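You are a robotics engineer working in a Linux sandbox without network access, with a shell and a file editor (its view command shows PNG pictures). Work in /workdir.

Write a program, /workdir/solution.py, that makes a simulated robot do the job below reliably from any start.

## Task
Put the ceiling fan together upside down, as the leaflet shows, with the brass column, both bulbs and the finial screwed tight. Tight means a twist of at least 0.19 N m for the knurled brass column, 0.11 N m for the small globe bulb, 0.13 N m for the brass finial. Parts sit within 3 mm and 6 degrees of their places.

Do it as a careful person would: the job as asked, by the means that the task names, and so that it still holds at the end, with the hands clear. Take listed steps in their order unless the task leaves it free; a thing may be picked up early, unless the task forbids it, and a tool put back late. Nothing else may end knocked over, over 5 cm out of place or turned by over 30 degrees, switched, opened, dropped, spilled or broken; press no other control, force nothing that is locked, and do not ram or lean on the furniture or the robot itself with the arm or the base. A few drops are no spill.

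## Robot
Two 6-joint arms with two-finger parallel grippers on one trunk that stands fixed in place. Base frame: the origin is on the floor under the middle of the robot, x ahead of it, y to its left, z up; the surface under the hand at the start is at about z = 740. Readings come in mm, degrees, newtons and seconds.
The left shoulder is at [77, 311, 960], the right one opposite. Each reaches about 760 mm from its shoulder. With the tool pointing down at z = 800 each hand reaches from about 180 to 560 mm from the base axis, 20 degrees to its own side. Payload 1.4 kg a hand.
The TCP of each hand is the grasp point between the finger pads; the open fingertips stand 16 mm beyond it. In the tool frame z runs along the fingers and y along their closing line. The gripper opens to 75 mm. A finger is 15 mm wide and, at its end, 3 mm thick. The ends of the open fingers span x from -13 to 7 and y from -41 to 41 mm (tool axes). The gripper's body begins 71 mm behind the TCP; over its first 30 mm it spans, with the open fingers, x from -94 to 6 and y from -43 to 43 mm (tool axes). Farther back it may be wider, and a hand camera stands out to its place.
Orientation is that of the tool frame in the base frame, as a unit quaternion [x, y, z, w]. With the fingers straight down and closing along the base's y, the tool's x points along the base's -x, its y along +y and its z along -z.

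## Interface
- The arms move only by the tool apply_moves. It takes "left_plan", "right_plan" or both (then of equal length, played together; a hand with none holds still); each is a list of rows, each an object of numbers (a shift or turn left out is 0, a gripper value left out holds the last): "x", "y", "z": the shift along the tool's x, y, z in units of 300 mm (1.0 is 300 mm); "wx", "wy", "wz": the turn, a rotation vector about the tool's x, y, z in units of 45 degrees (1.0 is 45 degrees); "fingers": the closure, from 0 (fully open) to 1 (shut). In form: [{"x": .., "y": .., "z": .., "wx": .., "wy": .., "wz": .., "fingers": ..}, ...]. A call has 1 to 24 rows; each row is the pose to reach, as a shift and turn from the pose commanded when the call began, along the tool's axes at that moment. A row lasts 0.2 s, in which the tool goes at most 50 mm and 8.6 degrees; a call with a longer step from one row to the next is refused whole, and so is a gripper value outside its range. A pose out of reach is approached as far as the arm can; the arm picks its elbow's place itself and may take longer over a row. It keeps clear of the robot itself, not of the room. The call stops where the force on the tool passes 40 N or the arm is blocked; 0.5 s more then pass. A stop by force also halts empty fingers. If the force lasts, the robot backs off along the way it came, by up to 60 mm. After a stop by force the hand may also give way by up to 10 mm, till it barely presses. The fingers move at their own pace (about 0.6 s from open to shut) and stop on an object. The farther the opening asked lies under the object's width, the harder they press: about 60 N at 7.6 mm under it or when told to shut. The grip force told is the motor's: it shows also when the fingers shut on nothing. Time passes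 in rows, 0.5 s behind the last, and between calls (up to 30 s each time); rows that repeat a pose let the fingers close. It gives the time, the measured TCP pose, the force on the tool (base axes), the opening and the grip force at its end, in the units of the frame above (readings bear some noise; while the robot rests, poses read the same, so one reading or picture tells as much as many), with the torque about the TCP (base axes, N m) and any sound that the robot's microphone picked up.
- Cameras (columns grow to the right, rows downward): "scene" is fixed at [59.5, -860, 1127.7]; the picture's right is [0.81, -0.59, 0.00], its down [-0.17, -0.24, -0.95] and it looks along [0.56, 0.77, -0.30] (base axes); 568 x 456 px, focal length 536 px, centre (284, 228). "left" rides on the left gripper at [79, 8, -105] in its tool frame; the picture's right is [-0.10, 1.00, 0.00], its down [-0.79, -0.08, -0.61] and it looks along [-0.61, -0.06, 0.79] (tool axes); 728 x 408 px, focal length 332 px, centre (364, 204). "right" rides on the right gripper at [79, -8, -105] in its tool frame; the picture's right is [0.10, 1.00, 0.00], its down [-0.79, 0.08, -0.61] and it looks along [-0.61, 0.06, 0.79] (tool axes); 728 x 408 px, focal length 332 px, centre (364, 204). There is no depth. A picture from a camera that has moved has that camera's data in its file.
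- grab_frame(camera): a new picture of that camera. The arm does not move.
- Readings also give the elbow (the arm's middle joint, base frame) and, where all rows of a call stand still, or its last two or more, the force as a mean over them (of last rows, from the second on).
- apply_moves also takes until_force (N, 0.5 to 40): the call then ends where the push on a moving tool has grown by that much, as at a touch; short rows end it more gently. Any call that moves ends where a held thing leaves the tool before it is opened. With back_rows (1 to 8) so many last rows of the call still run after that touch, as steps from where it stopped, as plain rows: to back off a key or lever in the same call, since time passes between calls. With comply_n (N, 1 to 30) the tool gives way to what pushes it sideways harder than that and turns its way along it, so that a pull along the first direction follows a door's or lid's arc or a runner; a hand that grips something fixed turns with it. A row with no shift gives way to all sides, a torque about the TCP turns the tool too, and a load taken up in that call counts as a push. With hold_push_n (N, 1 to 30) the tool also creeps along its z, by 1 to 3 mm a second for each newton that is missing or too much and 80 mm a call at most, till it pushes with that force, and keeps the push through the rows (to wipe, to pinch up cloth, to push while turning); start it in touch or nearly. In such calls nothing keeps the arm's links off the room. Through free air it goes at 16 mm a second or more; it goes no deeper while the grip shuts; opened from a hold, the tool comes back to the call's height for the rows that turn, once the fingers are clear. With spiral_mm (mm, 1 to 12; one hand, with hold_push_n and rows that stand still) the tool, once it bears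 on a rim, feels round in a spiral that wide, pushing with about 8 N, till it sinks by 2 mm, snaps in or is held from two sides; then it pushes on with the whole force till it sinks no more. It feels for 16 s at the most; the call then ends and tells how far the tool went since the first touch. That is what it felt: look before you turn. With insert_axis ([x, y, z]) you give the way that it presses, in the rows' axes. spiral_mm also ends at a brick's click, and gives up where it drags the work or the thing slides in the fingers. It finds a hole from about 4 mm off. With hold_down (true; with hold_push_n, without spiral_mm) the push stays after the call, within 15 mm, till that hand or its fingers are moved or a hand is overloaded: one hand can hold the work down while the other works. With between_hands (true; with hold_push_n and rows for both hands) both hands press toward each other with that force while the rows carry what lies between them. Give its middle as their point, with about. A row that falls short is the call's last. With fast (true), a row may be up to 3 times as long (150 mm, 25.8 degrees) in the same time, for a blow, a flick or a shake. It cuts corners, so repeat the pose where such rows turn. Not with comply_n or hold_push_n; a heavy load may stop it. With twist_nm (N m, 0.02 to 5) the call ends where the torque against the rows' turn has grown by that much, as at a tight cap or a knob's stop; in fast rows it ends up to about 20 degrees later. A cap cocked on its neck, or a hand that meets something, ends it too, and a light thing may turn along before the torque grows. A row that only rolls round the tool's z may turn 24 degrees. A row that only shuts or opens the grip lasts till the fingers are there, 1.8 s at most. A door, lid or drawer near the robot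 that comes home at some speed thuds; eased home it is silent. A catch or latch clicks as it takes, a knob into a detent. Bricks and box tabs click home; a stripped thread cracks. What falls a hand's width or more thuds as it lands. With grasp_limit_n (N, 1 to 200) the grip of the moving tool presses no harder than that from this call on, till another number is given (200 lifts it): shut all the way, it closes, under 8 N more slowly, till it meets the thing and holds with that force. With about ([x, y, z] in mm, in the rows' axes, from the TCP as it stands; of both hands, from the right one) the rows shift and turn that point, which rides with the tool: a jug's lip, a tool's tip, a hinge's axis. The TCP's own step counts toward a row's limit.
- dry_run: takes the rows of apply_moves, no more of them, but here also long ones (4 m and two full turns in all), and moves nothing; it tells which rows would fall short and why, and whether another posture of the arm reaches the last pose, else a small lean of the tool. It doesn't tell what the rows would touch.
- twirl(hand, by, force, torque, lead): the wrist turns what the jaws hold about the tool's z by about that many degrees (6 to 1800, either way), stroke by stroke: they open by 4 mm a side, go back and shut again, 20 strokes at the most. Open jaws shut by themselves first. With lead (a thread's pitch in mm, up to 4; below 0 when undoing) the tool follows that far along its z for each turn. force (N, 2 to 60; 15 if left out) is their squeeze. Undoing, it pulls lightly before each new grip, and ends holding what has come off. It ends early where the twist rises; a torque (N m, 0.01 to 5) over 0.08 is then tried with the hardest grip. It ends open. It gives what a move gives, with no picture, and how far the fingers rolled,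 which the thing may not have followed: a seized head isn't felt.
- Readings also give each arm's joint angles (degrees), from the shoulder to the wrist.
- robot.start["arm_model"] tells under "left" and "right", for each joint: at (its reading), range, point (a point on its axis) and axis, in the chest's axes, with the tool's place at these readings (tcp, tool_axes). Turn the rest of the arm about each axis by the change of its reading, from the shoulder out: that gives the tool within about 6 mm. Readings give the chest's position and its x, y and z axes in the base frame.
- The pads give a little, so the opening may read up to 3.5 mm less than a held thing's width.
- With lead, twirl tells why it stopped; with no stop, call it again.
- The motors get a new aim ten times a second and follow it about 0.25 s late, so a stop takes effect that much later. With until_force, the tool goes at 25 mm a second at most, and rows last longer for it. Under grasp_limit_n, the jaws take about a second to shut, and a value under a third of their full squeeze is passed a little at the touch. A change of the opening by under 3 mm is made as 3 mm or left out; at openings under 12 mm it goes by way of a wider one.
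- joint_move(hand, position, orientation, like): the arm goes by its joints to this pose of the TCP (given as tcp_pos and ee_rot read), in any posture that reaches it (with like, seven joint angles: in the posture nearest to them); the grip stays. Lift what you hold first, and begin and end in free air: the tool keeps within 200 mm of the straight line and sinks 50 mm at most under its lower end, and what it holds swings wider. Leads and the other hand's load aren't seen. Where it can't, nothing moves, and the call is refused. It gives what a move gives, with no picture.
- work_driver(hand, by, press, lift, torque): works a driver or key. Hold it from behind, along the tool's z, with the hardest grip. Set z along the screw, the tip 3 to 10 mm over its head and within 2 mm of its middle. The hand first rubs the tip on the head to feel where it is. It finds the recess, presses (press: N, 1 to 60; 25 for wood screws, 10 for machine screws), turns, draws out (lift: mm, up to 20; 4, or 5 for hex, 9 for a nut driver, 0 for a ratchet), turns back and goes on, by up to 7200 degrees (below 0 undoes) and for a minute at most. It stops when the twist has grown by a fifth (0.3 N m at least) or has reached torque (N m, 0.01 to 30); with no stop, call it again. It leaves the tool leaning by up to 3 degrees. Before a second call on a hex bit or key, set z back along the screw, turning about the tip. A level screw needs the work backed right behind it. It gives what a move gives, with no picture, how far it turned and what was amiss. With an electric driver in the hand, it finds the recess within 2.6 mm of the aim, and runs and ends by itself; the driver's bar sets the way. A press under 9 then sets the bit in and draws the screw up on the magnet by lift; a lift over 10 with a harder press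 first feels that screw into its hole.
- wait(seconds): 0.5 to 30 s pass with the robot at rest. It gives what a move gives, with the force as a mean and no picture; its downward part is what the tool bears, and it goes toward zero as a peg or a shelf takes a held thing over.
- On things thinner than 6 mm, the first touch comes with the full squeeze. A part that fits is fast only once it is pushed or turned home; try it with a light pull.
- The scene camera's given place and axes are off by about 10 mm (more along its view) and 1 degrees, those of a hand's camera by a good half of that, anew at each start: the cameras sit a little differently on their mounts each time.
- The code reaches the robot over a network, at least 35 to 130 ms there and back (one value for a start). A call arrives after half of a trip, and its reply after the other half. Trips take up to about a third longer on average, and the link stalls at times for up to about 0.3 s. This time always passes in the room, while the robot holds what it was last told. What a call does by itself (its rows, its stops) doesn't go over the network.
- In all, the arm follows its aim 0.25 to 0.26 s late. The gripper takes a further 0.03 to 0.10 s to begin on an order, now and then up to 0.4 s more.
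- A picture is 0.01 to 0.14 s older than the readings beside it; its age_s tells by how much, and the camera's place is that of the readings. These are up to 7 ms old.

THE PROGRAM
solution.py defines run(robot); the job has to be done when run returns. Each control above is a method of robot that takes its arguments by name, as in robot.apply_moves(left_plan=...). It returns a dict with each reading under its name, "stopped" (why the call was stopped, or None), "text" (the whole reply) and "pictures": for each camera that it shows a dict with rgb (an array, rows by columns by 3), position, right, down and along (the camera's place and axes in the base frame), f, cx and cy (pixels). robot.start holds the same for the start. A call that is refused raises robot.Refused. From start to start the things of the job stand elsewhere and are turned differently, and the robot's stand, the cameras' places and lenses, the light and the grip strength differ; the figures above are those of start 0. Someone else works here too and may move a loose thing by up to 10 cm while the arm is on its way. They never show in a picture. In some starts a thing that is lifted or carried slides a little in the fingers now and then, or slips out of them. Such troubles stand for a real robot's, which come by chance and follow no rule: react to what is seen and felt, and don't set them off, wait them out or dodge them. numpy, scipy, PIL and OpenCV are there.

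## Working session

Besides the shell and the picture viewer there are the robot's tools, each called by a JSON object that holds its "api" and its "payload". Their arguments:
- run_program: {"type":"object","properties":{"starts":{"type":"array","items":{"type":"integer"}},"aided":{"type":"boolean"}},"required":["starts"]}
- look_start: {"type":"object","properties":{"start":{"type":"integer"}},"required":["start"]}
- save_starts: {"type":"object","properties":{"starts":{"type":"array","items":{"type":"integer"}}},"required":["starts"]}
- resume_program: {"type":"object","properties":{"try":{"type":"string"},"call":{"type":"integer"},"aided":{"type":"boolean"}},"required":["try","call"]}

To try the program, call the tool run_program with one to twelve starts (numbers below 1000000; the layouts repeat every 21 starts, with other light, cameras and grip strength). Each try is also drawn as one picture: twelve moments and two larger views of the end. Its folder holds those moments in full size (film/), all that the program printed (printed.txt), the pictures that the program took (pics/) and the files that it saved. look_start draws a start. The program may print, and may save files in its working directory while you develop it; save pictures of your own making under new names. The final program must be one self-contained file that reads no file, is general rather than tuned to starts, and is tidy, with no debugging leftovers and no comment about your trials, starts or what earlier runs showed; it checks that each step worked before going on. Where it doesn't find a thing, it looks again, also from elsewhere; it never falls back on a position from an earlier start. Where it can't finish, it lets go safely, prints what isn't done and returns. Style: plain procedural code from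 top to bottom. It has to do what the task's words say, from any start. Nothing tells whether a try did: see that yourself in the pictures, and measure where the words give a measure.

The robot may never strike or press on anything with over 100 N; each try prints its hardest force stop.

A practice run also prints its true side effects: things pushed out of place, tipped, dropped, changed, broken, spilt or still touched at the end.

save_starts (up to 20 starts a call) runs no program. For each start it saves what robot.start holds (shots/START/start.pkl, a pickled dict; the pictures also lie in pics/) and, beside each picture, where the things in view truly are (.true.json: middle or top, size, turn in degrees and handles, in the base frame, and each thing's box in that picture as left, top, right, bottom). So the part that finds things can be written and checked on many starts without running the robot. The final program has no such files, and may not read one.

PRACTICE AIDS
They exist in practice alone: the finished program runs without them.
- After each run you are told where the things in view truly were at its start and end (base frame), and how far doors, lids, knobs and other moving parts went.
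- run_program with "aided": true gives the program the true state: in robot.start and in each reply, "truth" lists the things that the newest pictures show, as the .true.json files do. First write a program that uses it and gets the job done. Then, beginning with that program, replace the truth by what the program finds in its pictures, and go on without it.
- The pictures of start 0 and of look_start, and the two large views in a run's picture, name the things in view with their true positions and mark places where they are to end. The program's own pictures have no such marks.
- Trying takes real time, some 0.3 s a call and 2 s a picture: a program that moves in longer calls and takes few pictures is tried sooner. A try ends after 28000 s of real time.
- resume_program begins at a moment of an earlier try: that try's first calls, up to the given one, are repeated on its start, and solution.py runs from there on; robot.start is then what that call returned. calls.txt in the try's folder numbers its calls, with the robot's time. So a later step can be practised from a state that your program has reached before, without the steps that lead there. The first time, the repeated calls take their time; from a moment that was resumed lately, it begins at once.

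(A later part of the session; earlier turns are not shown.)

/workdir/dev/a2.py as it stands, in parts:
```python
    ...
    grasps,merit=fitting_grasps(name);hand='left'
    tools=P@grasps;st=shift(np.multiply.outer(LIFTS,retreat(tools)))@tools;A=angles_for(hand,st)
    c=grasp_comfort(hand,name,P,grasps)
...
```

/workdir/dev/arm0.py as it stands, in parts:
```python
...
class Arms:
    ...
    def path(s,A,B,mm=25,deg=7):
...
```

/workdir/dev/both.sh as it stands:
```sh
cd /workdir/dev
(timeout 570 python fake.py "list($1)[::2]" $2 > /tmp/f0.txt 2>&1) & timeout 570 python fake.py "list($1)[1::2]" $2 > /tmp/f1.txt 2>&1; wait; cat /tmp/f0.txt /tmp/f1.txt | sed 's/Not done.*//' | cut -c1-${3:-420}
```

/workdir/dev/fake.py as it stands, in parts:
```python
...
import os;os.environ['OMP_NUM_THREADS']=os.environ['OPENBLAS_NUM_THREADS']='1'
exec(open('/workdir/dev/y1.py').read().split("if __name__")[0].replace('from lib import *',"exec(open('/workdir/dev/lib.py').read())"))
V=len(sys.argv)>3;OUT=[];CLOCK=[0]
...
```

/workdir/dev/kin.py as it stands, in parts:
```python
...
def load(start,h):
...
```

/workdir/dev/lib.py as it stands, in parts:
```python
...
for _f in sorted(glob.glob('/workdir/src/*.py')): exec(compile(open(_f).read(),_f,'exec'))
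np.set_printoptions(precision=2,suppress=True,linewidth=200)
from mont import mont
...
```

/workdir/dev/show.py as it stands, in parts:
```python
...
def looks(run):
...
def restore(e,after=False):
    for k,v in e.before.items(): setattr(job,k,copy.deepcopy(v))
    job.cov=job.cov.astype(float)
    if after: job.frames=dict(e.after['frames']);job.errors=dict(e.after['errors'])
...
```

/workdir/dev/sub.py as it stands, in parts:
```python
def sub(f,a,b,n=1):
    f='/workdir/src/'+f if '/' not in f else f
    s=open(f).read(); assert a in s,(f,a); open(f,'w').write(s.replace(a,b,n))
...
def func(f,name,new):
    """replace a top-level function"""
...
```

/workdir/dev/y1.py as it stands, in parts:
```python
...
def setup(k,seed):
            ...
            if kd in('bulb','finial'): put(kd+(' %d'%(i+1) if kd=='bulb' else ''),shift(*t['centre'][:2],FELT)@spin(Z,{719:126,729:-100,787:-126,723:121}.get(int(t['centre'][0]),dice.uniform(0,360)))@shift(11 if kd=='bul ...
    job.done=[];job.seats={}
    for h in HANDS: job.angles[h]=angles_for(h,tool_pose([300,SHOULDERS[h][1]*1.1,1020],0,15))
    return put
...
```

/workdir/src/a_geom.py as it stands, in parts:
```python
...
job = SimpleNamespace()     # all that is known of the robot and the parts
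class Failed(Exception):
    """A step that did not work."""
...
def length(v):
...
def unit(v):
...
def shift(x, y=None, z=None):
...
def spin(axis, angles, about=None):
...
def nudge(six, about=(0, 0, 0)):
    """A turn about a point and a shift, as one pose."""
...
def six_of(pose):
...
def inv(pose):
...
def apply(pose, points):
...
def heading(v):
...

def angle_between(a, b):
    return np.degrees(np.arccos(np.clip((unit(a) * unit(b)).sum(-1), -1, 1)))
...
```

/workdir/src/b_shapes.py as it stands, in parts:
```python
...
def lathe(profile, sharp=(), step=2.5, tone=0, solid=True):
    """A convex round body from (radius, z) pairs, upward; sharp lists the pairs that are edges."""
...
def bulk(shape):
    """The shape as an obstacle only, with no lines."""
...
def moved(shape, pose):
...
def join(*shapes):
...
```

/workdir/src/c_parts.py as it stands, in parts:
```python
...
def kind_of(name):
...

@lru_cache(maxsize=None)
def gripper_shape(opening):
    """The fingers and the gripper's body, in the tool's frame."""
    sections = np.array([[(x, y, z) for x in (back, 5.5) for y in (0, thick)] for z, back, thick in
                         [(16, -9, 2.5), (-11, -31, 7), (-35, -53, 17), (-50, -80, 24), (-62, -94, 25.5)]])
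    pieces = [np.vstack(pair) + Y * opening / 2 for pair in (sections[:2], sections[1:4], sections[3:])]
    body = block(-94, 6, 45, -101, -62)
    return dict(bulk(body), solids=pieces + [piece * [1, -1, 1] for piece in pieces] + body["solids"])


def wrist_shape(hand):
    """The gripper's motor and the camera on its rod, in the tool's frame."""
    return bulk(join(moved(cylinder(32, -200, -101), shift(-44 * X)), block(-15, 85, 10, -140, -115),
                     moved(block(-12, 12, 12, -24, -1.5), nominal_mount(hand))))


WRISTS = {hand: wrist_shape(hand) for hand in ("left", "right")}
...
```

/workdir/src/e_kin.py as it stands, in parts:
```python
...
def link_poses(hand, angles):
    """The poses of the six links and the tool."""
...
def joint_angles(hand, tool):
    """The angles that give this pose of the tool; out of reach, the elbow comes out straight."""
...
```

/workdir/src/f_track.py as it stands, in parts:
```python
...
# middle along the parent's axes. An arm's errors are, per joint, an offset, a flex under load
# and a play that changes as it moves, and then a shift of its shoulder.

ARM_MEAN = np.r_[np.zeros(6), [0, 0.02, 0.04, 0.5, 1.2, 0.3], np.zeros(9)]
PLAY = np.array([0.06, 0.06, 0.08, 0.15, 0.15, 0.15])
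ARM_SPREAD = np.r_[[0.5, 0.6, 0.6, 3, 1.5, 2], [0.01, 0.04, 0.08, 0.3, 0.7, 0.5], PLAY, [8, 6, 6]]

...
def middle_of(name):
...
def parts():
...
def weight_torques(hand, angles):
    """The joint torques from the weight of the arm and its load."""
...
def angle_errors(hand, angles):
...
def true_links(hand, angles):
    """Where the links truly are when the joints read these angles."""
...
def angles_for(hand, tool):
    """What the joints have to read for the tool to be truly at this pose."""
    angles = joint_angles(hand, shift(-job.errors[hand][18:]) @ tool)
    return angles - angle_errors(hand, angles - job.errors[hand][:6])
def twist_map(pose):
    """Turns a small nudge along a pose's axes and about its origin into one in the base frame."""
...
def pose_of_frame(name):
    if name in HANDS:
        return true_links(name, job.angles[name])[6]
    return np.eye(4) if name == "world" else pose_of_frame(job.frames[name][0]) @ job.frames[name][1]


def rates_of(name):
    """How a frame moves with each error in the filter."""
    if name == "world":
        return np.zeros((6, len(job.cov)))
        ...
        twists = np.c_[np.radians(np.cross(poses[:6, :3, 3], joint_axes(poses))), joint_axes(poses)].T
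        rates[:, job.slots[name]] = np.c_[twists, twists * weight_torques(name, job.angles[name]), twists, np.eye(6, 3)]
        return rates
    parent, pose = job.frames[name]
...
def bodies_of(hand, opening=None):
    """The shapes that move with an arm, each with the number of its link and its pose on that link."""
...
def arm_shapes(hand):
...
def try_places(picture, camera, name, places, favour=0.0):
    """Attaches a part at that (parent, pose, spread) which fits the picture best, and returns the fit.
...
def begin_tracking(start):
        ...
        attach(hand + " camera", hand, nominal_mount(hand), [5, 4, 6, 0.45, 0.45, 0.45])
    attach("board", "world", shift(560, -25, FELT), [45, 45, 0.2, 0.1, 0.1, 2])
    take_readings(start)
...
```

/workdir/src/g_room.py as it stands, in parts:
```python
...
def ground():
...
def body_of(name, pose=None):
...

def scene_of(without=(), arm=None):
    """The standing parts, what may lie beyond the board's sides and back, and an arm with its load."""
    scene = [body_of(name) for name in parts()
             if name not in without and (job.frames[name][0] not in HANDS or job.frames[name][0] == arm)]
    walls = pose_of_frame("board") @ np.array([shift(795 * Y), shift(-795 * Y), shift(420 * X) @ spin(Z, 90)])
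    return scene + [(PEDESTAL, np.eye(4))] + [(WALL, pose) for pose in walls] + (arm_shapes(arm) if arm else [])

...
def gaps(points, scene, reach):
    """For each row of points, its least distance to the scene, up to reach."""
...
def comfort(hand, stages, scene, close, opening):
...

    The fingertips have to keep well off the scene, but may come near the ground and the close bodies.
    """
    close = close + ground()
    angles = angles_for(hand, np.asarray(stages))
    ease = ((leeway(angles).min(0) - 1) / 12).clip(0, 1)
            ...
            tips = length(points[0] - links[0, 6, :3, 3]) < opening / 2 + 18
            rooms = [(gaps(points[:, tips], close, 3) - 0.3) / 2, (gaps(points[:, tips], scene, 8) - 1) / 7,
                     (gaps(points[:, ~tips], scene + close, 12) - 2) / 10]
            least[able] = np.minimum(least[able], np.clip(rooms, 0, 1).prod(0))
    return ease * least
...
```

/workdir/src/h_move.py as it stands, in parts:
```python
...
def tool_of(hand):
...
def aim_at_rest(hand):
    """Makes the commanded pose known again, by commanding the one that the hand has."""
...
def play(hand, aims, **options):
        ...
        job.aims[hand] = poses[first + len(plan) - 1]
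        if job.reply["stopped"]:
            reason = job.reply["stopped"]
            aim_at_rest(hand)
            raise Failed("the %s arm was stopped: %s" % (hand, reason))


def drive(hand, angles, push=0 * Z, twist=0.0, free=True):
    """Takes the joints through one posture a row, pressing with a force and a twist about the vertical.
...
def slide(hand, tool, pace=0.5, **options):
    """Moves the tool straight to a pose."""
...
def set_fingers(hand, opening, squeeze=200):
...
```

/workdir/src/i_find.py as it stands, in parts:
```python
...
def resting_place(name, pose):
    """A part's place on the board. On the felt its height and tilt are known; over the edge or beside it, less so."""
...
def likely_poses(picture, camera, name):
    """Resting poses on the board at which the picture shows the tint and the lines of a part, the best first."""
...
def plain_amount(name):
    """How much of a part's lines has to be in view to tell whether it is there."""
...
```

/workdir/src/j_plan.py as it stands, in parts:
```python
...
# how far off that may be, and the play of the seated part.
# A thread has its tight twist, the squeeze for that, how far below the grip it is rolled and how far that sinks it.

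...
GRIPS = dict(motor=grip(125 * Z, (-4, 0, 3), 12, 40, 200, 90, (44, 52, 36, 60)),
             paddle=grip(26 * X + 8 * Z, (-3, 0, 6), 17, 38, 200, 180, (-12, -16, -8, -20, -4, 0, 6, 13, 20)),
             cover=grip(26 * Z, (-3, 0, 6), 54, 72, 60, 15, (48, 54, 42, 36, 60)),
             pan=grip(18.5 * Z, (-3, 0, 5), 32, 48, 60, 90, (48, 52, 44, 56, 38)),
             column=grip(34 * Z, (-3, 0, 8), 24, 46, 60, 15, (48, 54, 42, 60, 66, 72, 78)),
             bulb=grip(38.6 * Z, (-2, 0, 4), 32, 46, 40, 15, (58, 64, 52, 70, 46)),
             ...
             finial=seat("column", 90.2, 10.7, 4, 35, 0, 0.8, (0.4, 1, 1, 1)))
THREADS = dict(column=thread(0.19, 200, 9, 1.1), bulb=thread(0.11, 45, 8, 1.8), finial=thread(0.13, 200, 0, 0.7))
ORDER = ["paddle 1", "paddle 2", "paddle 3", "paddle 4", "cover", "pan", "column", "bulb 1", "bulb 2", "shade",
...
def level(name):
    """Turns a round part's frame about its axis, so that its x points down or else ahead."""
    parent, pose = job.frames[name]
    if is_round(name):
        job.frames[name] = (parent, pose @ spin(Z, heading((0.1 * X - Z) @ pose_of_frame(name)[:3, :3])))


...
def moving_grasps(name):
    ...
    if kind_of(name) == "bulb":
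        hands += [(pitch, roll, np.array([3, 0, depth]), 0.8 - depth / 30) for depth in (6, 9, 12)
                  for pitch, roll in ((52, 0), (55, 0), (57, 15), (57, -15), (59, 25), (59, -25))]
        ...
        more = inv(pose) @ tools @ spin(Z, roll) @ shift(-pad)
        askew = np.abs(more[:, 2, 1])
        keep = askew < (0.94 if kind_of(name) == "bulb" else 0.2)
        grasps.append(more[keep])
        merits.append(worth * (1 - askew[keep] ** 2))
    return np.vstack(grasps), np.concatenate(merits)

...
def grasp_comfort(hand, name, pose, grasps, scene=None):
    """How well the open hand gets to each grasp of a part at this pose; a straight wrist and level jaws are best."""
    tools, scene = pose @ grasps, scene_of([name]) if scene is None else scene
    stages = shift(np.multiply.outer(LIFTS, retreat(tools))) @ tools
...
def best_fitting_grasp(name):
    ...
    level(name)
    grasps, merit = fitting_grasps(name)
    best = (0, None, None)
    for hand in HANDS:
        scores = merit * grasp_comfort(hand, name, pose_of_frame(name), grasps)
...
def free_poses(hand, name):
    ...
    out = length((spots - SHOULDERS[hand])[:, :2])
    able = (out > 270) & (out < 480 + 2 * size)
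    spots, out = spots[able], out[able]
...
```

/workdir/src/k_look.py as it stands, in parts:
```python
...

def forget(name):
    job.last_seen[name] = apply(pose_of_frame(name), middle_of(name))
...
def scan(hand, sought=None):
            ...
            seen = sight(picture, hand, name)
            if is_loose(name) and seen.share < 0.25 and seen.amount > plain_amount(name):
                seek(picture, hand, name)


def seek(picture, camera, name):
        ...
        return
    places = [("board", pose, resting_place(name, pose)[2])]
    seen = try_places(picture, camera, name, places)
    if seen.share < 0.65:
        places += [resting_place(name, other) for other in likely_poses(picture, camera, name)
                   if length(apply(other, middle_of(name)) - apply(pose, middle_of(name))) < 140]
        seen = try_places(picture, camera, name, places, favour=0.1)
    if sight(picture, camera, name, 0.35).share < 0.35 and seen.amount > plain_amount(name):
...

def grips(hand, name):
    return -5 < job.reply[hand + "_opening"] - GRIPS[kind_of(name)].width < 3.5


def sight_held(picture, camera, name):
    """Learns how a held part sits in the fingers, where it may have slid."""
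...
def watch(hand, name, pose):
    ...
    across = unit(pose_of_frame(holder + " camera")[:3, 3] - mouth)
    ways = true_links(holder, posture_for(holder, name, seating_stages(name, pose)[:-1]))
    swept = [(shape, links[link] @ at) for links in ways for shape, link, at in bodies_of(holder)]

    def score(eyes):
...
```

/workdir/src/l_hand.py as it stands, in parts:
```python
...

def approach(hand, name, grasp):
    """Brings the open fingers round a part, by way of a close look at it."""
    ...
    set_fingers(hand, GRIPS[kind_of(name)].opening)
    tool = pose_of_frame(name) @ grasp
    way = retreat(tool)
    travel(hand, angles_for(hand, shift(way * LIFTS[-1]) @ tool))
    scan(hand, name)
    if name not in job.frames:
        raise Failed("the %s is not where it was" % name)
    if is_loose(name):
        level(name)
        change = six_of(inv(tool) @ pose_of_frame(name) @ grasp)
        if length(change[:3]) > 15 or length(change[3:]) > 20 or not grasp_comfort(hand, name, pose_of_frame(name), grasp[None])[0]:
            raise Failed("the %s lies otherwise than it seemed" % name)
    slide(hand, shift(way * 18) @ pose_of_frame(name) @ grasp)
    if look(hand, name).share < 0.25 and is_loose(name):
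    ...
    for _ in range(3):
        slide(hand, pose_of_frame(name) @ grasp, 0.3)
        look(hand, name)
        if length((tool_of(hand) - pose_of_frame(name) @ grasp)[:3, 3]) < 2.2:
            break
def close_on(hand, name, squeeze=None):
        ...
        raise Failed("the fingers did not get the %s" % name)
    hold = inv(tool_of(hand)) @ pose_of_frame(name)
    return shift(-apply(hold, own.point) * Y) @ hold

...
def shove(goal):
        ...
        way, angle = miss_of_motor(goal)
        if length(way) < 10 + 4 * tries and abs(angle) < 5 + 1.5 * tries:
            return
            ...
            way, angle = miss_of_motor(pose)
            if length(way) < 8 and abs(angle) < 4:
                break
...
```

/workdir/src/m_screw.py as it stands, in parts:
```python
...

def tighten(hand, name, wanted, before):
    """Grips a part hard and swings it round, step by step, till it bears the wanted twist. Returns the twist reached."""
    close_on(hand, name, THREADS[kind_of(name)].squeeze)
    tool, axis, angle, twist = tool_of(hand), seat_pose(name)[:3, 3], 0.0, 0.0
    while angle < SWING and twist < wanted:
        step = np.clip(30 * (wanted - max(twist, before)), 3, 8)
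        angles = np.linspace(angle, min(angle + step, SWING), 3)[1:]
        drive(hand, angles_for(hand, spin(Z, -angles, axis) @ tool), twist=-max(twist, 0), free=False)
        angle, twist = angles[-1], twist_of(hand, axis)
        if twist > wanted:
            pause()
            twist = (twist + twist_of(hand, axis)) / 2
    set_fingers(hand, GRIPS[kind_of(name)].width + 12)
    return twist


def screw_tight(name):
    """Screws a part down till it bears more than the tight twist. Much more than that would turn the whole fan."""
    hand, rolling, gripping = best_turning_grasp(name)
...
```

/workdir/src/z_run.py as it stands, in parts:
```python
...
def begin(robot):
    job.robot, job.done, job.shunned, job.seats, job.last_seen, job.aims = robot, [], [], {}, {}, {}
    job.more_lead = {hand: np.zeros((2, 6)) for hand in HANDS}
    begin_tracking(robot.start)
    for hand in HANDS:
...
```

```bash
cd /workdir; cp -r src old/src_1915; cat dev/sub.py; cat > /tmp/e1.py <<'E'
import re
def sub(f,a,b,n=1):
    p='/workdir/src/'+f+'.py';s=open(p).read()
    assert s.count(a)==n,(f,a,s.count(a))
    open(p,'w').write(s.replace(a,b))
# unknown frames
sub('f_track','''        return true_links(name, job.angles[name])[6]
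    return np.eye(4) if name == "world" else pose_of_frame(job.frames[name][0]) @ job.frames[name][1]
''','''        return true_links(name, job.angles[name])[6]
    if name == "world":
        return np.eye(4)
    if name not in job.frames:
        raise Failed("the %s is not where it was" % name)
    return pose_of_frame(job.frames[name][0]) @ job.frames[name][1]
''')
sub('l_hand','''    scan(hand, name)
    if name not in job.frames:
        raise Failed("the %s is not where it was" % name)
    if is_loose(name):''','''    scan(hand, name)
    if is_loose(name):''')
# berth
sub('g_room','''def scene_of(without=(), arm=None):
    """The standing parts, what may lie beyond the board's sides and back, and an arm with its load."""
    scene = [body_of(name) for name in parts()
             if name not in without and (job.frames[name][0] not in HANDS or job.frames[name][0] == arm)]
''','''@lru_cache(maxsize=None)
def berth_shape(radius):
    """The room round an elbow and its forearm that the robot does not let the other arm enter."""
    return bulk(moved(lathe([(radius / 2, -radius), (radius, -radius / 2), (radius, 160)]), spin(Y, -14)))


def arm_scene(hand, angles):
    """An arm in a posture, with its load."""
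    links = true_links(hand, angles)
    return [(shape, links[link] @ pose) for shape, link, pose in bodies_of(hand)] + [(berth_shape(job.berth), links[2])]


def scene_of(without=(), arm=None):
    """The standing parts, what may lie beyond the board's sides and back, and an arm."""
    scene = [body_of(name) for name in parts() if name not in without and job.frames[name][0] not in HANDS]
''')
sub('g_room','(arm_shapes(arm) if arm else [])','(arm_scene(arm, job.angles[arm]) if arm else [])')
sub('k_look','''    ways = true_links(holder, posture_for(holder, name, seating_stages(name, pose)[:-1]))
    swept = [(shape, links[link] @ at) for links in ways for shape, link, at in bodies_of(holder)]
''','''    postures = posture_for(holder, name, seating_stages(name, pose)[:-1])
    swept = [body for angles in postures for body in arm_scene(holder, angles)]
''')
sub('h_move','''        if job.reply["stopped"]:
            reason = job.reply["stopped"]
            aim_at_rest(hand)
            raise Failed("the %s arm was stopped: %s" % (hand, reason))
''','''        if job.reply["stopped"] or "out of reach" in job.reply["text"]:
            reason = job.reply["stopped"] or "it fell short of its aim"
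            job.berth += 10 * ("other arm" in job.reply["text"])
            aim_at_rest(hand)
            raise Failed("the %s arm was stopped: %s" % (hand, reason))
''')
sub('z_run','''    job.more_lead = {hand: np.zeros((2, 6)) for hand in HANDS}
''','''    job.more_lead, job.berth = {hand: np.zeros((2, 6)) for hand in HANDS}, 78
''')
# comfort near the felt
sub('g_room','''    The fingertips have to keep well off the scene, but may come near the ground and the close bodies.
    """
    close = close + ground()
''','''    The fingertips have to keep well off the scene, but may come near the close bodies and brush the ground.
    """
''')
sub('g_room','''            rooms = [(gaps(points[:, tips], close, 3) - 0.3) / 2, (gaps(points[:, tips], scene, 8) - 1) / 7,
                     (gaps(points[:, ~tips], scene + close, 12) - 2) / 10]
''','''            rooms = [(gaps(points[:, tips], close, 3) - 0.3) / 2, (gaps(points[:, tips], ground(), 3) + 1) / 3,
                     (gaps(points[:, tips], scene, 8) - 1) / 7, (gaps(points[:, ~tips], scene + close + ground(), 12) - 2) / 10]
''')
# level
sub('j_plan','''    """Turns a round part's frame about its axis, so that its x points down or else ahead."""
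    parent, pose = job.frames[name]
    if is_round(name):
        job.frames[name] = (parent, pose @ spin(Z, heading((0.1 * X - Z) @ pose_of_frame(name)[:3, :3])))
''','''    """Turns a round part's frame about its axis, so that its x points down, or ahead if it stands."""
    axes = pose_of_frame(name)[:3, :3]
    if is_round(name):
        parent, pose = job.frames[name]
        job.frames[name] = (parent, pose @ spin(Z, heading((X if axes[2, 2] > 0.9 else -Z) @ axes)))


def as_gripped(name, pose):
    """The pose in which a part is gripped. Level jaws roll a paddle that lies aslant upright as they shut."""
    roll = np.degrees(np.arctan2(pose[2, 1], pose[2, 2]))
    return pose @ spin(X, -roll, GRIPS["paddle"].point) if kind_of(name) == "paddle" else pose
''')
sub('j_plan','''    tools, scene = pose @ grasps, scene_of''','''    tools, scene = as_gripped(name, pose) @ grasps, scene_of''')
sub('l_hand','''def approach(hand, name, grasp):''','''def tool_for(name, grasp):
    return as_gripped(name, pose_of_frame(name)) @ grasp


def approach(hand, name, grasp):''')
sub('l_hand','''    tool = pose_of_frame(name) @ grasp
    way''','''    tool = tool_for(name, grasp)
    way''')
sub('l_hand','six_of(inv(tool) @ pose_of_frame(name) @ grasp)','six_of(inv(tool) @ tool_for(name, grasp))')
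sub('l_hand','slide(hand, shift(way * 18) @ pose_of_frame(name) @ grasp)','slide(hand, shift(way * 18) @ tool_for(name, grasp))')
sub('l_hand','''        slide(hand, pose_of_frame(name) @ grasp, 0.3)
        look(hand, name)
        if length((tool_of(hand) - pose_of_frame(name) @ grasp)[:3, 3]) < 2.2:''','''        slide(hand, tool_for(name, grasp), 0.3)
        look(hand, name)
        if length((tool_of(hand) - tool_for(name, grasp))[:3, 3]) < 2.2:''')
sub('l_hand','hold = inv(tool_of(hand)) @ pose_of_frame(name)\n','hold = inv(tool_of(hand)) @ as_gripped(name, pose_of_frame(name))\n')
# shove
sub('l_hand','length(way) < 10 + 4 * tries and abs(angle) < 5 + 1.5 * tries','length(way) < 13 + 3 * tries and abs(angle) < 6 + tries')
sub('l_hand','if length(way) < 8 and abs(angle) < 4:','if length(way) < 10 and abs(angle) < 4.5:')
# other spot
sub('j_plan','able = (out > 270) & (out < 480 + 2 * size)','able = (out > 270) & (out < 480 + 2 * size) & (length(spots - apply(pose_of_frame(name), middle_of(name))) > 30)')
# headings
sub('k_look','''    places = [("board", pose, resting_place(name, pose)[2])]
    seen = try_places(picture, camera, name, places)
    if seen.share < 0.65:
        places += [resting_place(name, other) for other in likely_poses(picture, camera, name)
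                   if length(apply(other, middle_of(name)) - apply(pose, middle_of(name))) < 140]
        seen''','''    middle, spread = apply(pose, middle_of(name)), resting_place(name, pose)[2]
    turns = np.arange(0, 360, 30 if lies_on_its_side(name) else 360)
    seen = try_places(picture, camera, name, [("board", turned, spread) for turned in spin(Z, turns, middle) @ pose], 0.05)
    if seen.share < 0.65:
        places = [(*job.frames[name], spread)]
        places += [resting_place(name, other) for other in likely_poses(picture, camera, name)
                   if length(apply(other, middle_of(name)) - middle) < 140]
        seen''')
sub('k_look','''def forget(name):''','''def lies_on_its_side(name):
    return is_round(name) and job.frames[name][1][2, 2] < 0.7


def forget(name):''')
sub('k_look','''            if is_loose(name) and seen.share < 0.25 and seen.amount > plain_amount(name):
                seek(picture, hand, name)
''','''            if is_loose(name) and seen.amount > plain_amount(name):
                if seen.share < 0.25 or seen.share < 0.55 and seen.amount > 35 and lies_on_its_side(name):
                    seek(picture, hand, name)
''')
E
python /tmp/e1.py; cd dev; sed -i 's/job.done=\[\];job.seats={}/job.done=[];job.seats={};job.berth=78;job.shunned=[]/' y1.py; sed -i 's/    job.cov=job.cov.astype(float)/    job.cov=job.cov.astype(float);job.berth=getattr(job,"berth",78)/' show.py; sed -i 's/tools=P@grasps;st/tools=as_gripped(name,P)@grasps;st/' a2.py; python a2.py | cut -c1-150
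```

```text
def sub(f,a,b,n=1):
    f='/workdir/src/'+f if '/' not in f else f
    s=open(f).read(); assert a in s,(f,a); open(f,'w').write(s.replace(a,b,n))
def cut(f,start,end,new):
    """replace from start up to (not including) end; end None = file end"""
    f='/workdir/src/'+f if '/' not in f else f
    s=open(f).read(); a=s.index(start); b=len(s) if end is None else s.index(end,a+1); open(f,'w').write(s[:a]+new+s[b:])
def func(f,name,new):
    """replace a top-level function"""
    import re
    f='/workdir/src/'+f if '/' not in f else f
    s=open(f).read(); a=s.index('\ndef '+name+'(')+1; m=re.compile(r'\n\n\n(?=\S)').search(s,a); b=m.start()+1 if m else len(s)
    new=new.strip('\n')
    open(f,'w').write(s[:a]+new+'\n'+s[b:] if new else (s[:a]+s[b+2:] if m else s[:a].rstrip('\n')+'\n'))
017_start67 board [580.3 -46.1 749.   -0.    0.8   0.2] paddle [404.2 517.6 766.4 -22.3   4.5  -6.1] [-174.2  564.3   15.1  -22.2    3.7   -6.5] errs 
0 c 0.00 [25. 72. 42. 79. -6. 26.] [ 9.  4. -4.] tips close 6.7 own 6.7 scene 20.0 rest 13.0 seat 0.58
1 c 0.00 [  37.   38.  106.   29.    8. -141.] [-23. -23. -23.] tips close 6.7 own 6.7 scene 20.0 rest 12.9 seat 0.00
2 c 0.00 [24. 81. 24. 90. -8. 25.] [ -2. -11. -14.] tips close 6.0 own 6.0 scene 20.0 rest 10.9 seat 0.52
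3 c 0.00 [  38.   37.  110.   24.   11. -140.] [-22. -22. -22.] tips close 6.0 own 6.0 scene 20.0 rest 10.9 seat 0.00
4 c 0.42 [26. 66. 52. 71. -4. 27.] [17. 13.  6.] tips close 7.0 own 7.0 scene 20.0 rest 14.3 seat 0.72
5 c 0.00 [  36.   39.  102.   34.    5. -142.] [-24. -24. -24.] tips close 7.0 own 7.0 scene 20.0 rest 14.3 seat 0.00
6 c 0.00 [ 24.  88.  13.  99. -10.  24.] [-11. -13. -17.] tips close 3.9 own 3.9 scene 20.0 rest 6.1 seat 0.70
7 c 0.00 [  39.   36.  113.   18.   14. -140.] [-22. -21. -21.] tips close 6.3 own 6.3 scene 20.0 rest 8.9 seat 0.00
8 c 0.93 [26. 61. 60. 64. -2. 28.] [24. 20. 14.] tips close 7.1 own 7.1 scene 20.0 rest 15.2 seat 0.72
9 c 0.00 [  35.   41.   98.   40.    2. -143.] [-25. -25. -25.] tips close 7.1 own 7.1 scene 20.0 rest 15.2 seat 0.00
10 c 0.93 [27. 57. 67. 58.  0. 29.] [30. 26. 21.] tips close 7.3 own 7.3 scene 20.0 rest 16.0 seat 0.66
11 c 0.00 [  33.   43.   93.   45.   -0. -144.] [-26. -26. -26.] tips close 7.3 own 7.3 scene 20.0 rest 16.0 seat 0.00
12 c 0.93 [28. 52. 77. 49.  3. 31.] [39. 35. 30.] tips close 7.6 own 7.6 scene 20.0 rest 17.2 seat 0.34
13 c 0.00 [  32.   46.   86.   54.   -4. -146.] [-28. -28. -28.] tips close 7.6 own 7.6 scene 20.0 rest 17.2 seat 0.00
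14 c 0.92 [30. 46. 86. 39.  8. 32.] [49. 45. 40.] tips close 7.0 own 7.0 scene 20.0 rest 18.4 seat 0.00
15 c 0.00 [  30.   52.   76.   64.   -8. -149.] [-31. -31. -31.] tips close 7.0 own 7.0 scene 20.0 rest 18.4 seat 0.58
16 c 0.91 [32. 42. 95. 29. 12. 33.] [59. 55. 50.] tips close 6.1 own 6.1 scene 20.0 rest 19.5 seat 0.00
17 c 0.00 [  28.   58.   65.   75.  -11. -151.] [-33. -34. -34.] tips close 6.1 own 6.1 scene 20.0 rest 19.5 seat 0.79
017_start63 board [575.2  10.2 749.    0.1   1.2   0.7] paddle [379.6 598.6 769.1 -11.4   7.  -33.4] [-188.8  590.8   15.5  -11.     5.8  -34.2] errs 
0 c 0.71 [ 30.  61.  62.  62. -10.  60.] [26. 22. 16.] tips close 7.3 own 7.3 scene 20.0 rest 10.4 seat 0.58
1 c 0.66 [  48.   48.   86.   43.   12. -101.] [17. 18. 18.] tips close 7.3 own 7.3 scene 20.0 rest 10.4 seat 0.00
2 c 0.54 [ 29.  64.  58.  65. -14.  59.] [23. 18. 13.] tips close 7.2 own 7.2 scene 20.0 rest 8.7 seat 0.53
3 c 0.52 [ 50.  48.  87.  42.  16. -99.] [19. 19. 19.] tips close 7.2 own 7.2 scene 20.0 rest 8.7 seat 0.00
4 c 0.85 [31. 59. 65. 59. -7. 62.] [29. 25. 20.] tips close 7.4 own 7.4 scene 20.0 rest 12.5 seat 0.73
5 c 0.79 [  47.   48.   85.   45.    8. -102.] [16. 16. 16.] tips close 7.4 own 7.4 scene 20.0 rest 12.5 seat 0.00
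6 c 0.36 [ 28.  67.  53.  69. -17.  57.] [19. 14.  8.] tips close 7.3 own 7.3 scene 20.0 rest 9.0 seat 0.71
7 c 0.55 [ 51.  48.  88.  40.  20. -98.] [20. 21. 21.] tips close 7.3 own 7.3 scene 20.0 rest 9.0 seat 0.00
8 c 0.85 [33. 56. 69. 56. -3. 64.] [32. 28. 23.] tips close 7.5 own 7.5 scene 20.0 rest 13.8 seat 0.74
9 c 0.80 [  45.   48.   84.   46.    4. -104.] [14. 14. 14.] tips close 7.5 own 7.5 scene 20.0 rest 13.8 seat 0.00
10 c 0.86 [34. 54. 72. 53.  1. 65.] [35. 31. 26.] tips close 7.6 own 7.6 scene 20.0 rest 14.3 seat 0.74
11 c 0.77 [  44.   48.   82.   48.    0. -105.] [13. 13. 13.] tips close 7.6 own 7.6 scene 20.0 rest 14.3 seat 0.00
12 c 0.86 [36. 52. 76. 50.  6. 67.] [38. 34. 29.] tips close 7.3 own 7.3 scene 20.0 rest 15.1 seat 0.48
13 c 0.57 [  41.   49.   79.   52.   -5. -108.] [10. 10. 10.] tips close 7.3 own 7.3 scene 20.0 rest 15.1 seat 0.00
14 c 0.84 [38. 49. 80. 46. 13. 69.] [42. 38. 33.] tips close 7.5 own 7.5 scene 20.0 rest 15.8 seat 0.14
15 c 0.34 [  39.   51.   76.   56.  -12. -111.] [7. 7. 6.] tips close 7.5 own 7.5 scene 20.0 rest 15.8 seat 0.58
16 c 0.82 [41. 48. 83. 43. 20. 72.] [45. 41. 36.] tips close 8.2 own 8.2 scene 20.0 rest 16.5 seat 0.00
17 c 0.10 [  36.   54.   71.   61.  -18. -114.] [4. 3. 3.] tips close 8.2 own 8.2 scene 20.0 rest 16.5 seat 0.77
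```

```bash
cd /workdir/dev; cat > a7.py <<'E'
from show import *
for d in sorted(glob.glob('/workdir/runs/017_*')):
    L=looks(d.split('/')[-1]);o=[]
    for n in (8,30,80,len(L)):
        if n not in L: continue
        e=L[n];job.frames=e.after['frames']
        B=pose_of_frame('board');M=pose_of_frame('motor')
        t=lambda P:'%.1f,%.1f'%tuple(np.degrees(P[:2,2]))
        o.append('#%d B %s M %s'%(n,t(B),t(M)))
    o+=['%s %s'%(k,t(pose_of_frame(k))) for k in('pan','column') if k in job.frames and job.frames[k][0]=='motor']
    print(d[-2:],' | '.join(o),'z %.1f'%B[2,3]);print('     ',e.after['errors']['left'][[1,2,3,7,8,9,18,20]].round(2),e.after['errors']['right'][[1,2,3,7,8,9,18,20]].round(2))
E
python a7.py; cat rp.py
```

```text
63 #8 B 0.2,-0.0 M 0.2,-0.0 | #30 B 0.7,-0.1 M 0.7,0.0 | #80 B 1.0,-0.1 M 1.1,-0.0 | #337 B 1.3,-0.1 M 1.3,-0.0 | pan 1.3,-0.1 | column 1.3,0.1 z 749.0
      [ 0.3   0.37  1.15  0.06 -0.06  0.41 -4.48  7.97] [0.52 0.11 1.12 0.07 0.01 0.57 4.01 8.99]
65 #8 B 0.2,0.0 M 0.2,0.0 | #30 B 0.5,0.1 M 0.5,0.1 | #80 B 0.5,0.1 M 0.6,0.2 | #83 B 0.5,0.1 M 0.6,0.2 z 749.0
      [-0.11 -0.28  4.46  0.07  0.03  0.6  13.38 -2.05] [ -0.05  -0.28  -1.63   0.06   0.02   0.72 -13.96   4.85]
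66 #8 B 0.2,-0.0 M 0.2,-0.0 | #30 B 0.3,-0.0 M 0.3,0.0 | #80 B 0.5,-0.2 M 0.4,-0.2 | #271 B 0.8,-0.1 M 0.9,0.0 | pan 0.8,-0.1 | column 0.9,0.2 z 749.0
      [ 0.42  0.2   2.71  0.04 -0.02  0.34  0.27  4.61] [ 0.44 -0.72  2.72  0.06  0.05  0.57 -0.79  3.96]
67 #8 B 0.2,-0.0 M 0.2,-0.0 | #30 B 0.5,0.1 M 0.6,0.1 | #80 B 0.7,0.0 M 0.8,0.1 | #139 B 0.8,0.0 M 1.0,-0.0 z 749.0
      [-0.13  0.3  -0.05  0.06  0.01  0.56 -2.11  5.96] [ 0.27 -0.17  0.84  0.06  0.01  0.47  1.47  5.94]
69 #8 B 0.2,-0.0 M 0.2,-0.0 | #30 B 0.4,0.0 M 0.3,0.1 | #80 B 0.5,0.0 M 0.6,0.1 | #177 B 0.7,0.0 M 0.7,0.1 | pan 0.6,-0.0 | column 0.9,0.0 z 749.0
      [0.28 0.06 2.57 0.03 0.01 0.24 6.05 2.79] [ 0.21  0.16 -0.5   0.05  0.    0.47 -5.07  6.23]
71 #8 B 0.1,0.1 M 0.0,0.1 | #30 B 0.1,0.2 M 0.1,0.2 | #80 B 0.2,0.2 M 0.2,0.2 | #159 B 0.2,0.3 M 0.2,0.3 | pan 0.1,0.3 | column 0.4,0.4 z 749.0
      [  0.04   0.06  -0.19   0.03  -0.03   0.32 -10.33   0.07] [-0.25  0.15  6.44  0.06 -0.02  0.41 11.37 -1.47]
74 #8 B 0.1,-0.0 M 0.1,-0.0 | #30 B 0.3,-0.0 M 0.2,-0.0 | #80 B 0.4,-0.0 M 0.4,-0.0 | #263 B 0.6,-0.1 M 0.7,0.0 | pan 0.5,-0.1 | column 0.6,-0.2 z 749.0
      [ 0.18 -0.2   3.56  0.05  0.02  0.47  6.94  0.9 ] [ 0.09  0.19  0.81  0.05 -0.09  0.48 -7.4   2.45]
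75 #8 B 0.3,-0.1 M 0.2,-0.1 | #30 B 0.4,-0.0 M 0.4,0.0 | #80 B 0.6,-0.0 M 0.6,0.0 | #207 B 0.9,-0.0 M 0.9,0.0 | pan 0.9,-0.1 | column 1.1,-0.0 z 749.0
      [ 0.06  0.88  1.21  0.03 -0.01  0.23 -4.81  5.44] [-0.08  0.26  4.7   0.08 -0.    0.59  6.1   1.89]
78 #8 B 0.1,-0.0 M 0.1,-0.0 | #30 B 0.2,0.0 M 0.2,0.0 | #80 B 0.3,0.0 M 0.3,0.0 | #169 B 0.5,-0.0 M 0.6,0.1 | pan 0.5,-0.1 | column 0.5,0.0 z 749.0
      [ 0.21  0.35  3.16  0.05 -0.05  0.28  7.08  2.34] [-0.52  0.43 -0.52  0.09 -0.04  0.63 -6.07  3.43]
79 #8 B 0.2,-0.0 M 0.2,-0.0 | #30 B 0.5,0.1 M 0.5,0.1 | #80 B 0.7,-0.1 M 0.8,-0.1 | #235 B 1.1,-0.1 M 1.1,-0.0 | pan 0.9,-0.2 | column 1.4,-0.2 z 749.0
      [ 0.61  0.37 -0.82  0.04  0.01  0.48 -3.34 10.65] [ 0.56  0.04  0.39  0.05 -0.06  0.46  2.66  6.73]
80 #8 B 0.1,0.1 M 0.1,0.1 | #30 B 0.1,0.1 M 0.1,0.1 | #80 B 0.3,0.2 M 0.3,0.2 | #155 B 0.4,0.2 M 0.4,0.2 | pan 0.4,0.2 | column 0.5,0.2 z 749.0
      [-0.06  0.58 -2.8   0.04 -0.04  0.62  1.34  4.19] [-0.49  0.59 -2.92  0.05 -0.05  0.15 -0.87  4.21]
83 #8 B 0.1,0.0 M 0.1,-0.0 | #30 B 0.2,0.1 M 0.2,0.1 | #80 B 0.3,0.0 M 0.4,0.0 | #154 B 0.4,0.0 M 0.5,-0.0 | pan 0.4,-0.1 | column 0.7,-0.2 z 749.0
      [ 0.55 -0.46  0.65  0.03 -0.01  0.27  1.6   3.28] [-0.21 -0.13 -0.36  0.07  0.01  0.61 -0.81  3.08]
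"""rp.py run name n0 n1 [draw looks]: replays looks with the present code"""
from show import *
L=looks(sys.argv[1]);name=sys.argv[2];n0,n1=int(sys.argv[3]),int(sys.argv[4]);D=eval('['+sys.argv[5]+']') if len(sys.argv)>5 else [];ims=[]
restore(L[n0]);g=GRIPS[kind_of(name)]
def pic(e):
    rgb=cv2.imread('/workdir/runs/%s/j/%d.jpg'%(e.run,e.n))[...,::-1];p=prepare(dict(e.meta,rgb=rgb));p['raw']=rgb;return p
for n in range(n0,n1+1):
    e=L[n];par=e.before['frames'][name][0];job.seats=e.before['seats']
    if par in HANDS and job.frames[name][0]!=par:
        hold=inv(tool_of(par))@pose_of_frame(name);attach(name,par,shift(-apply(hold,g.point)*Y)@hold,[1.5,.7,1.5,2,3,2]);print('  hold',apply(job.frames[name][1],g.point).round(1))
    take_readings(e.before['reply']);p=pic(e)
    if par in HANDS:
        for part in ['motor','board',*job.done]: sight(p,e.cam,part)
        s=sight_held(p,e.cam,name);h=job.frames[name][1];o=e.after['frames'][name][1]
        print(n,e.cam[0],'%d/%.2f'%(s.amount,s.share),apply(h,g.point).round(1),'tilt %.1f'%heading(rotate(h,Z)[[2,0]]),'sd',np.sqrt(np.diag(job.cov)[job.slots[name]]).round(1),'old',apply(o,g.point).round(1),'%.1f'%heading(rotate(o,Z)[[2,0]]),offset(name)[:3].round(1) if name in job.seats else '')
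    else:
        for part in ['motor','board',*job.done]: sight(p,e.cam,part)
        if n==n0: seek(p,e.cam,name)
        s=sight(p,e.cam,name);print(n,e.cam[0],'%d/%.2f'%(s.amount,s.share),six_of(job.frames[name][1]).round(1),'old',six_of(e.after['frames'][name][1]).round(1))
    if n in D:
        c=apply(inv(pose_of_frame(e.cam+' camera'))@pose_of_frame(name),SEATS[kind_of(name)].tip+10*Z)
        h=max(20,int(35*p['f']/c[2]));u,v=np.array([727,407])-project(p,c);W=300;s=W/2/h
        for names in ([],[name,'motor',*job.done]):
            im=cv2.getRectSubPix(draw(p,e.cam,names,s=s),(W,W),(float(u*s),float(v*s)));cv2.putText(im,'%d %s'%(n,e.cam),(3,14),0,.5,(0,255,255),1);ims.append(im)
if ims: mont(ims,4,1,rot=False)
```

```bash
cd /workdir/dev; cat > /tmp/e2.py <<'E'
import sys;sys.path.insert(0,'/workdir/dev')
from sub import *
# base tilt
sub('f_track.py','''# and a play that changes as it moves, and then a shift of its shoulder.''','''# and a play that changes as it moves, and then a shift and a tilt of its shoulder.''')
sub('f_track.py','[0, 0.02, 0.04, 0.5, 1.2, 0.3], np.zeros(9)]','[0, 0.02, 0.04, 0.5, 1.2, 0.3], np.zeros(11)]')
sub('f_track.py','PLAY, [8, 6, 6]]','PLAY, [8, 6, 6, 0.2, 0.4]]')
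func('f_track.py','true_links','''
def base_error(hand):
    return nudge(np.r_[job.errors[hand][18:], 0], SHOULDERS[hand])


def true_links(hand, angles):
    """Where the links truly are when the joints read these angles."""
    return base_error(hand) @ link_poses(hand, angles + angle_errors(hand, angles))
''')
sub('f_track.py','joint_angles(hand, shift(-job.errors[hand][18:]) @ tool)','joint_angles(hand, inv(base_error(hand)) @ tool)')
sub('f_track.py','''        rates[:, job.slots[name]] = np.c_[twists, twists * weight_torques(name, job.angles[name]), twists, np.eye(6, 3)]
''','''        flexes, base = twists * weight_torques(name, job.angles[name]), twist_map(shift(SHOULDERS[name]))
        rates[:, job.slots[name]] = np.c_[twists, flexes, twists, base[:, :5]]
''')
sub('f_track.py','[45, 45, 0.2, 0.1, 0.1, 2])','[45, 45, 0.01, 0.001, 0.001, 2])')
# threads
sub('j_plan.py','''# A thread has its tight twist, the squeeze for that, how far below the grip it is rolled and how far that sinks it.''',
'''# A thread has its tight twist, the squeeze and the greatest step of turn for that, how far above the grip's point
# it is tightened, how far below that it is rolled, and how far one rolling sinks it.''')
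func('j_plan.py','thread','''
def thread(tight, squeeze, step, above, below, advance):
    return SimpleNamespace(tight=tight, squeeze=squeeze, step=step, above=above, below=below, advance=advance)
''')
sub('j_plan.py','''THREADS = dict(column=thread(0.19, 200, 9, 1.1), bulb=thread(0.11, 45, 8, 1.8), finial=thread(0.13, 200, 0, 0.7))''',
'''THREADS = dict(column=thread(0.19, 200, 8, 0, 9, 1.1), bulb=thread(0.11, 45, 3, 0, 8, 1.8),
               finial=thread(0.13, 200, 8, 3.5, 2, 0.9))''')
sub('j_plan.py','''    grasps, merit = fitting_grasps(name)
    ahead = shift(unit(grasps[:, :3, 2] * [1, 1, 0]) * STROKE - THREADS[kind_of(name)].below * Z)
''','''    own, (grasps, merit) = THREADS[kind_of(name)], fitting_grasps(name)
    grasps = shift(own.above * Z) @ grasps
    ahead = shift(unit(grasps[:, :3, 2] * [1, 1, 0]) * STROKE - own.below * Z)
''')
func('m_screw.py','tighten','''
def tighten(hand, name, wanted, before):
    """Grips a part hard and swings it round, step by step, till it bears the wanted twist. Returns the twist reached.

    The readings are noisy, so the two highest count.
    """
    own = THREADS[kind_of(name)]
    close_on(hand, name, own.squeeze)
    tool, axis, angle, twists, reached = tool_of(hand), seat_pose(name)[:3, 3], 0.0, [0.0], 0.0
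    while angle < SWING and reached < wanted:
        step = np.clip(30 * (wanted - max(twists[-1], before)), 3, own.step)
        angles = np.linspace(angle, min(angle + step, SWING), 3)[1:]
        drive(hand, angles_for(hand, spin(Z, -angles, axis) @ tool), twist=-np.clip(twists[-1], 0, wanted), free=False)
        twists.append(twist_of(hand, axis))
        angle, reached = angles[-1], max(np.sort(twists)[-2:].mean(), max(twists) - 0.08)
    set_fingers(hand, GRIPS[kind_of(name)].width + 12)
    return reached
''')
# bulb grasps
sub('j_plan.py','0.8 - depth / 30)','0.65 - depth / 30)')
sub('j_plan.py','''        askew = np.abs(more[:, 2, 1])
        keep = askew < (0.94 if kind_of(name) == "bulb" else 0.2)
        grasps.append(more[keep])
        merits.append(worth * (1 - askew[keep] ** 2))
''','''        askew = np.degrees(np.arcsin(np.abs(more[:, 2, 1]).clip(0, 1)))
        keep = askew < (70 if kind_of(name) == "bulb" else 12)
        grasps.append(more[keep])
        merits.append(worth * np.interp(askew[keep], [0, 30, 45, 55, 70], [1, 0.75, 0.3, 0.06, 0.01]))
''')
func('k_look.py','grips','''
def grips(hand, name):
    """Whether the opening is that of the part's width; a bulb may also be held aslant, by globe and neck."""
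    return -5 < job.reply[hand + "_opening"] - GRIPS[kind_of(name)].width < (8 if kind_of(name) == "bulb" else 3.5)
''')
func('a_geom.py','angle_between','')
sub('/workdir/dev/lib.py',"np.set_printoptions","def angle_between(a,b): return np.degrees(np.arccos(np.clip((unit(a)*unit(b)).sum(-1),-1,1)))\nnp.set_printoptions")
sub('/workdir/dev/show.py',"    rgb=cv2.imread","""    if len(job.errors['left'])==21:
        for h in HANDS:
            job.errors[h]=np.r_[job.errors[h],0,0];k=job.slots[h].stop;job.cov=np.insert(np.insert(job.cov,[k,k],0,0),[k,k],0,1)
            job.slots={n:slice(s.start+2*(s.start>=k),s.stop+2*(s.stop>=k)) for n,s in job.slots.items()}
    rgb=cv2.imread""")
E
python /tmp/e2.py; python lint.py; bash both.sh "range(21)" 0 520
```

```text
unused [] 2163 lines; longest 132
0 robot 1123 s, cpu 31 s: column->[456 432]^ | B1->[ 391 -420] | washer->[401 397]^ | P2 stand [-12 -12   0] | P1 stand [-12 -12   0] | cover->[ 572 -412]^ | NEAR left shade -2.1 slide lower washer
2 robot 1158 s, cpu 30 s: column->[396 342]^ | B2->[ 414 -399] | B1->[ 445 -317] | washer->[ 561 -373]^ | cover->[ 512 -462]^ | P3 stand [-12  36   0] | P4 stand [ 0 12 -8] | NEAR right shade -2.0 slide lower washer
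4 robot 1109 s, cpu 36 s: B1->[473 422] | B2->[ 414 -399] | washer->[401 347]^ | finial->[456 342]^ | P1 stand [ 0  0 -4] | P1 r0.17 | P4 stand [ 0  0 -4] | cover->[552 258]^ | B1 l0.16 | NEAR left shade -2.1 slide lower washer
6 robot 1031 s, cpu 30 s: column->[346 392]^ | finial->[346  12]^ | P2 stand [0 0 4] | P1 stand [0 0 4] | P3 stand [ 0  0 -4] | P4 stand [ 0  0 -4] | B1 r0.15 | NEAR right shade -2.1 slide lower washer
8 robot 1079 s, cpu 24 s: B1->[ 329 -411] | washer->[339 377]^ | finial->[ 377 -287]^ | P4 stand [ 0  0 -4] | NEAR left shade -2.1 slide lower washer
10 robot 1170 s, cpu 31 s: column->[388 353]^ | B1->[ 417 -388] | B2->[ 492 -346] | washer->[ 565 -359]^ | finial->[ 541 -404]^ | B2->[ 456 -504] | P4 stand [ 0  0 -4] | NEAR right shade -2.0 slide lower washer
12 robot 1053 s, cpu 32 s: column->[ 352 -390]^ | B2->[354 359] | B1 -0.00 | B1->[ 401 -377] | B2 l0.06 | NEAR left shade -2.1 slide lower washer
14 robot 1158 s, cpu 28 s: LIMIT left -4.3 travel survey | column->[396 342]^ | B2->[ 414 -399] | B1->[ 417 -383] | washer->[ 561 -373]^ | cover->[ 512 -462]^ | P3 stand [-12  36   4] | P4 stand [ 0 12 -8] | P4 l0.18 | NEAR right shade -2.0 slide lower washer
16 robot 1100 s, cpu 29 s: column->[396 342]^ | B1->[ 365 -420] | finial->[ 396 -318]^ | P1 r0.10 | cover->[ 552 -442]^ | NEAR right board 0.3 rise take B2 | B2->[ 384 -185] | NEAR left shade -2.0 slide lower washer
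18 robot 1123 s, cpu 20 s: column->[396 342]^ | B1->[ 365 -420] | washer->[ 481 -393]^ | cover->[ 592 -462]^ | P4 stand [ 0 12 -4] | NEAR right shade -2.0 slide lower washer
20 robot 1093 s, cpu 34 s: B1->[ 310 -381] | washer->[420 408]^ | finial->[475 402]^ | B2->[ 389 -348] | NEAR left shade -2.1 slide lower washer
1 robot 1157 s, cpu 36 s: column->[393 348]^ | B1->[ 374 -399] | finial->[ 393 -312]^ | B2->[ 432 -385] | washer->[ 518 -387]^ | P4 stand [ 0 12 -4] | cover->[529 324]^ | NEAR right shade -2.0 slide lower washer
3 robot 1107 s, cpu 28 s: column->[393 345]^ | B1->[ 423 -396] | B2->[ 517 -353] | P4 stand [ 0  0 -4] | cover->[529 323]^ | NEAR left shade -2.1 slide lower washer
5 robot 1129 s, cpu 32 s: column->[386 343]^ | B1->[ 368 -419] | P2 stand [0 0 4] | B2->[ 457 -419] | washer->[ 563 -369]^ | P1 stand [0 0 4] | cover->[ 655 -457]^ | NEAR right shade -2.1 slide lower washer
7 robot 1142 s, cpu 32 s: column->[396 342]^ | B1->[ 365 -420] | B2->[ 467 -338] | washer->[ 561 -373]^ | P4 stand [ 0  0 -4] | cover->[532 298]^ | NEAR right shade -2.0 slide lower washer
9 robot 1108 s, cpu 28 s: column->[396 342]^ | B1->[ 365 -420] | finial->[ 396 -318]^ | B2->[ 424 -367] | P1 stand [  0 -12  -4] | P1 r0.12 | cover->[ 552 -462]^ | NEAR left shade -2.1 slide lower washer
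11 robot 1140 s, cpu 28 s: column->[396 342]^ | B1->[ 377 -405] | finial->[ 396 -318]^ | P2 stand [12 12 -4] | B2->[ 445 -317] | washer->[ 501 -413]^ | P1 stand [  0 -12  -4] | P1 r0.05 | cover->[ 592 -462]^ | P4 stand [ 0  0 -4] | NEAR right shade -2.0 slide lower washer
13 robot 1152 s, cpu 33 s: column->[396 342]^ | B1->[ 365 -420] | washer->[ 461 -373]^ | cover->[ 572 -462]^ | B2->[ 428 -534] | P4 stand [ 0  0 -4] | NEAR right shade -2.1 slide lower washer
15 robot 1108 s, cpu 31 s: column->[346 392]^ | B1->[ 314 -374] | finial->[346  12]^ | P4 stand [ 0  0 -4] | B2->[ 396 -249] | NEAR left shade -2.1 slide lower washer
17 robot 1057 s, cpu 29 s: column->[346 392]^ | B1->[ 360 -348] | P4 stand [ 0  0 -4] | NEAR right shade -2.1 slide lower washer | finial l0.18
19 robot 1118 s, cpu 26 s: column->[396 342]^ | B1->[ 414 -399] | B2->[ 450 -450] | cover->[ 592 -462]^ | P4 stand [ 0 24  0] | NEAR left shade -2.1 slide lower washer
```

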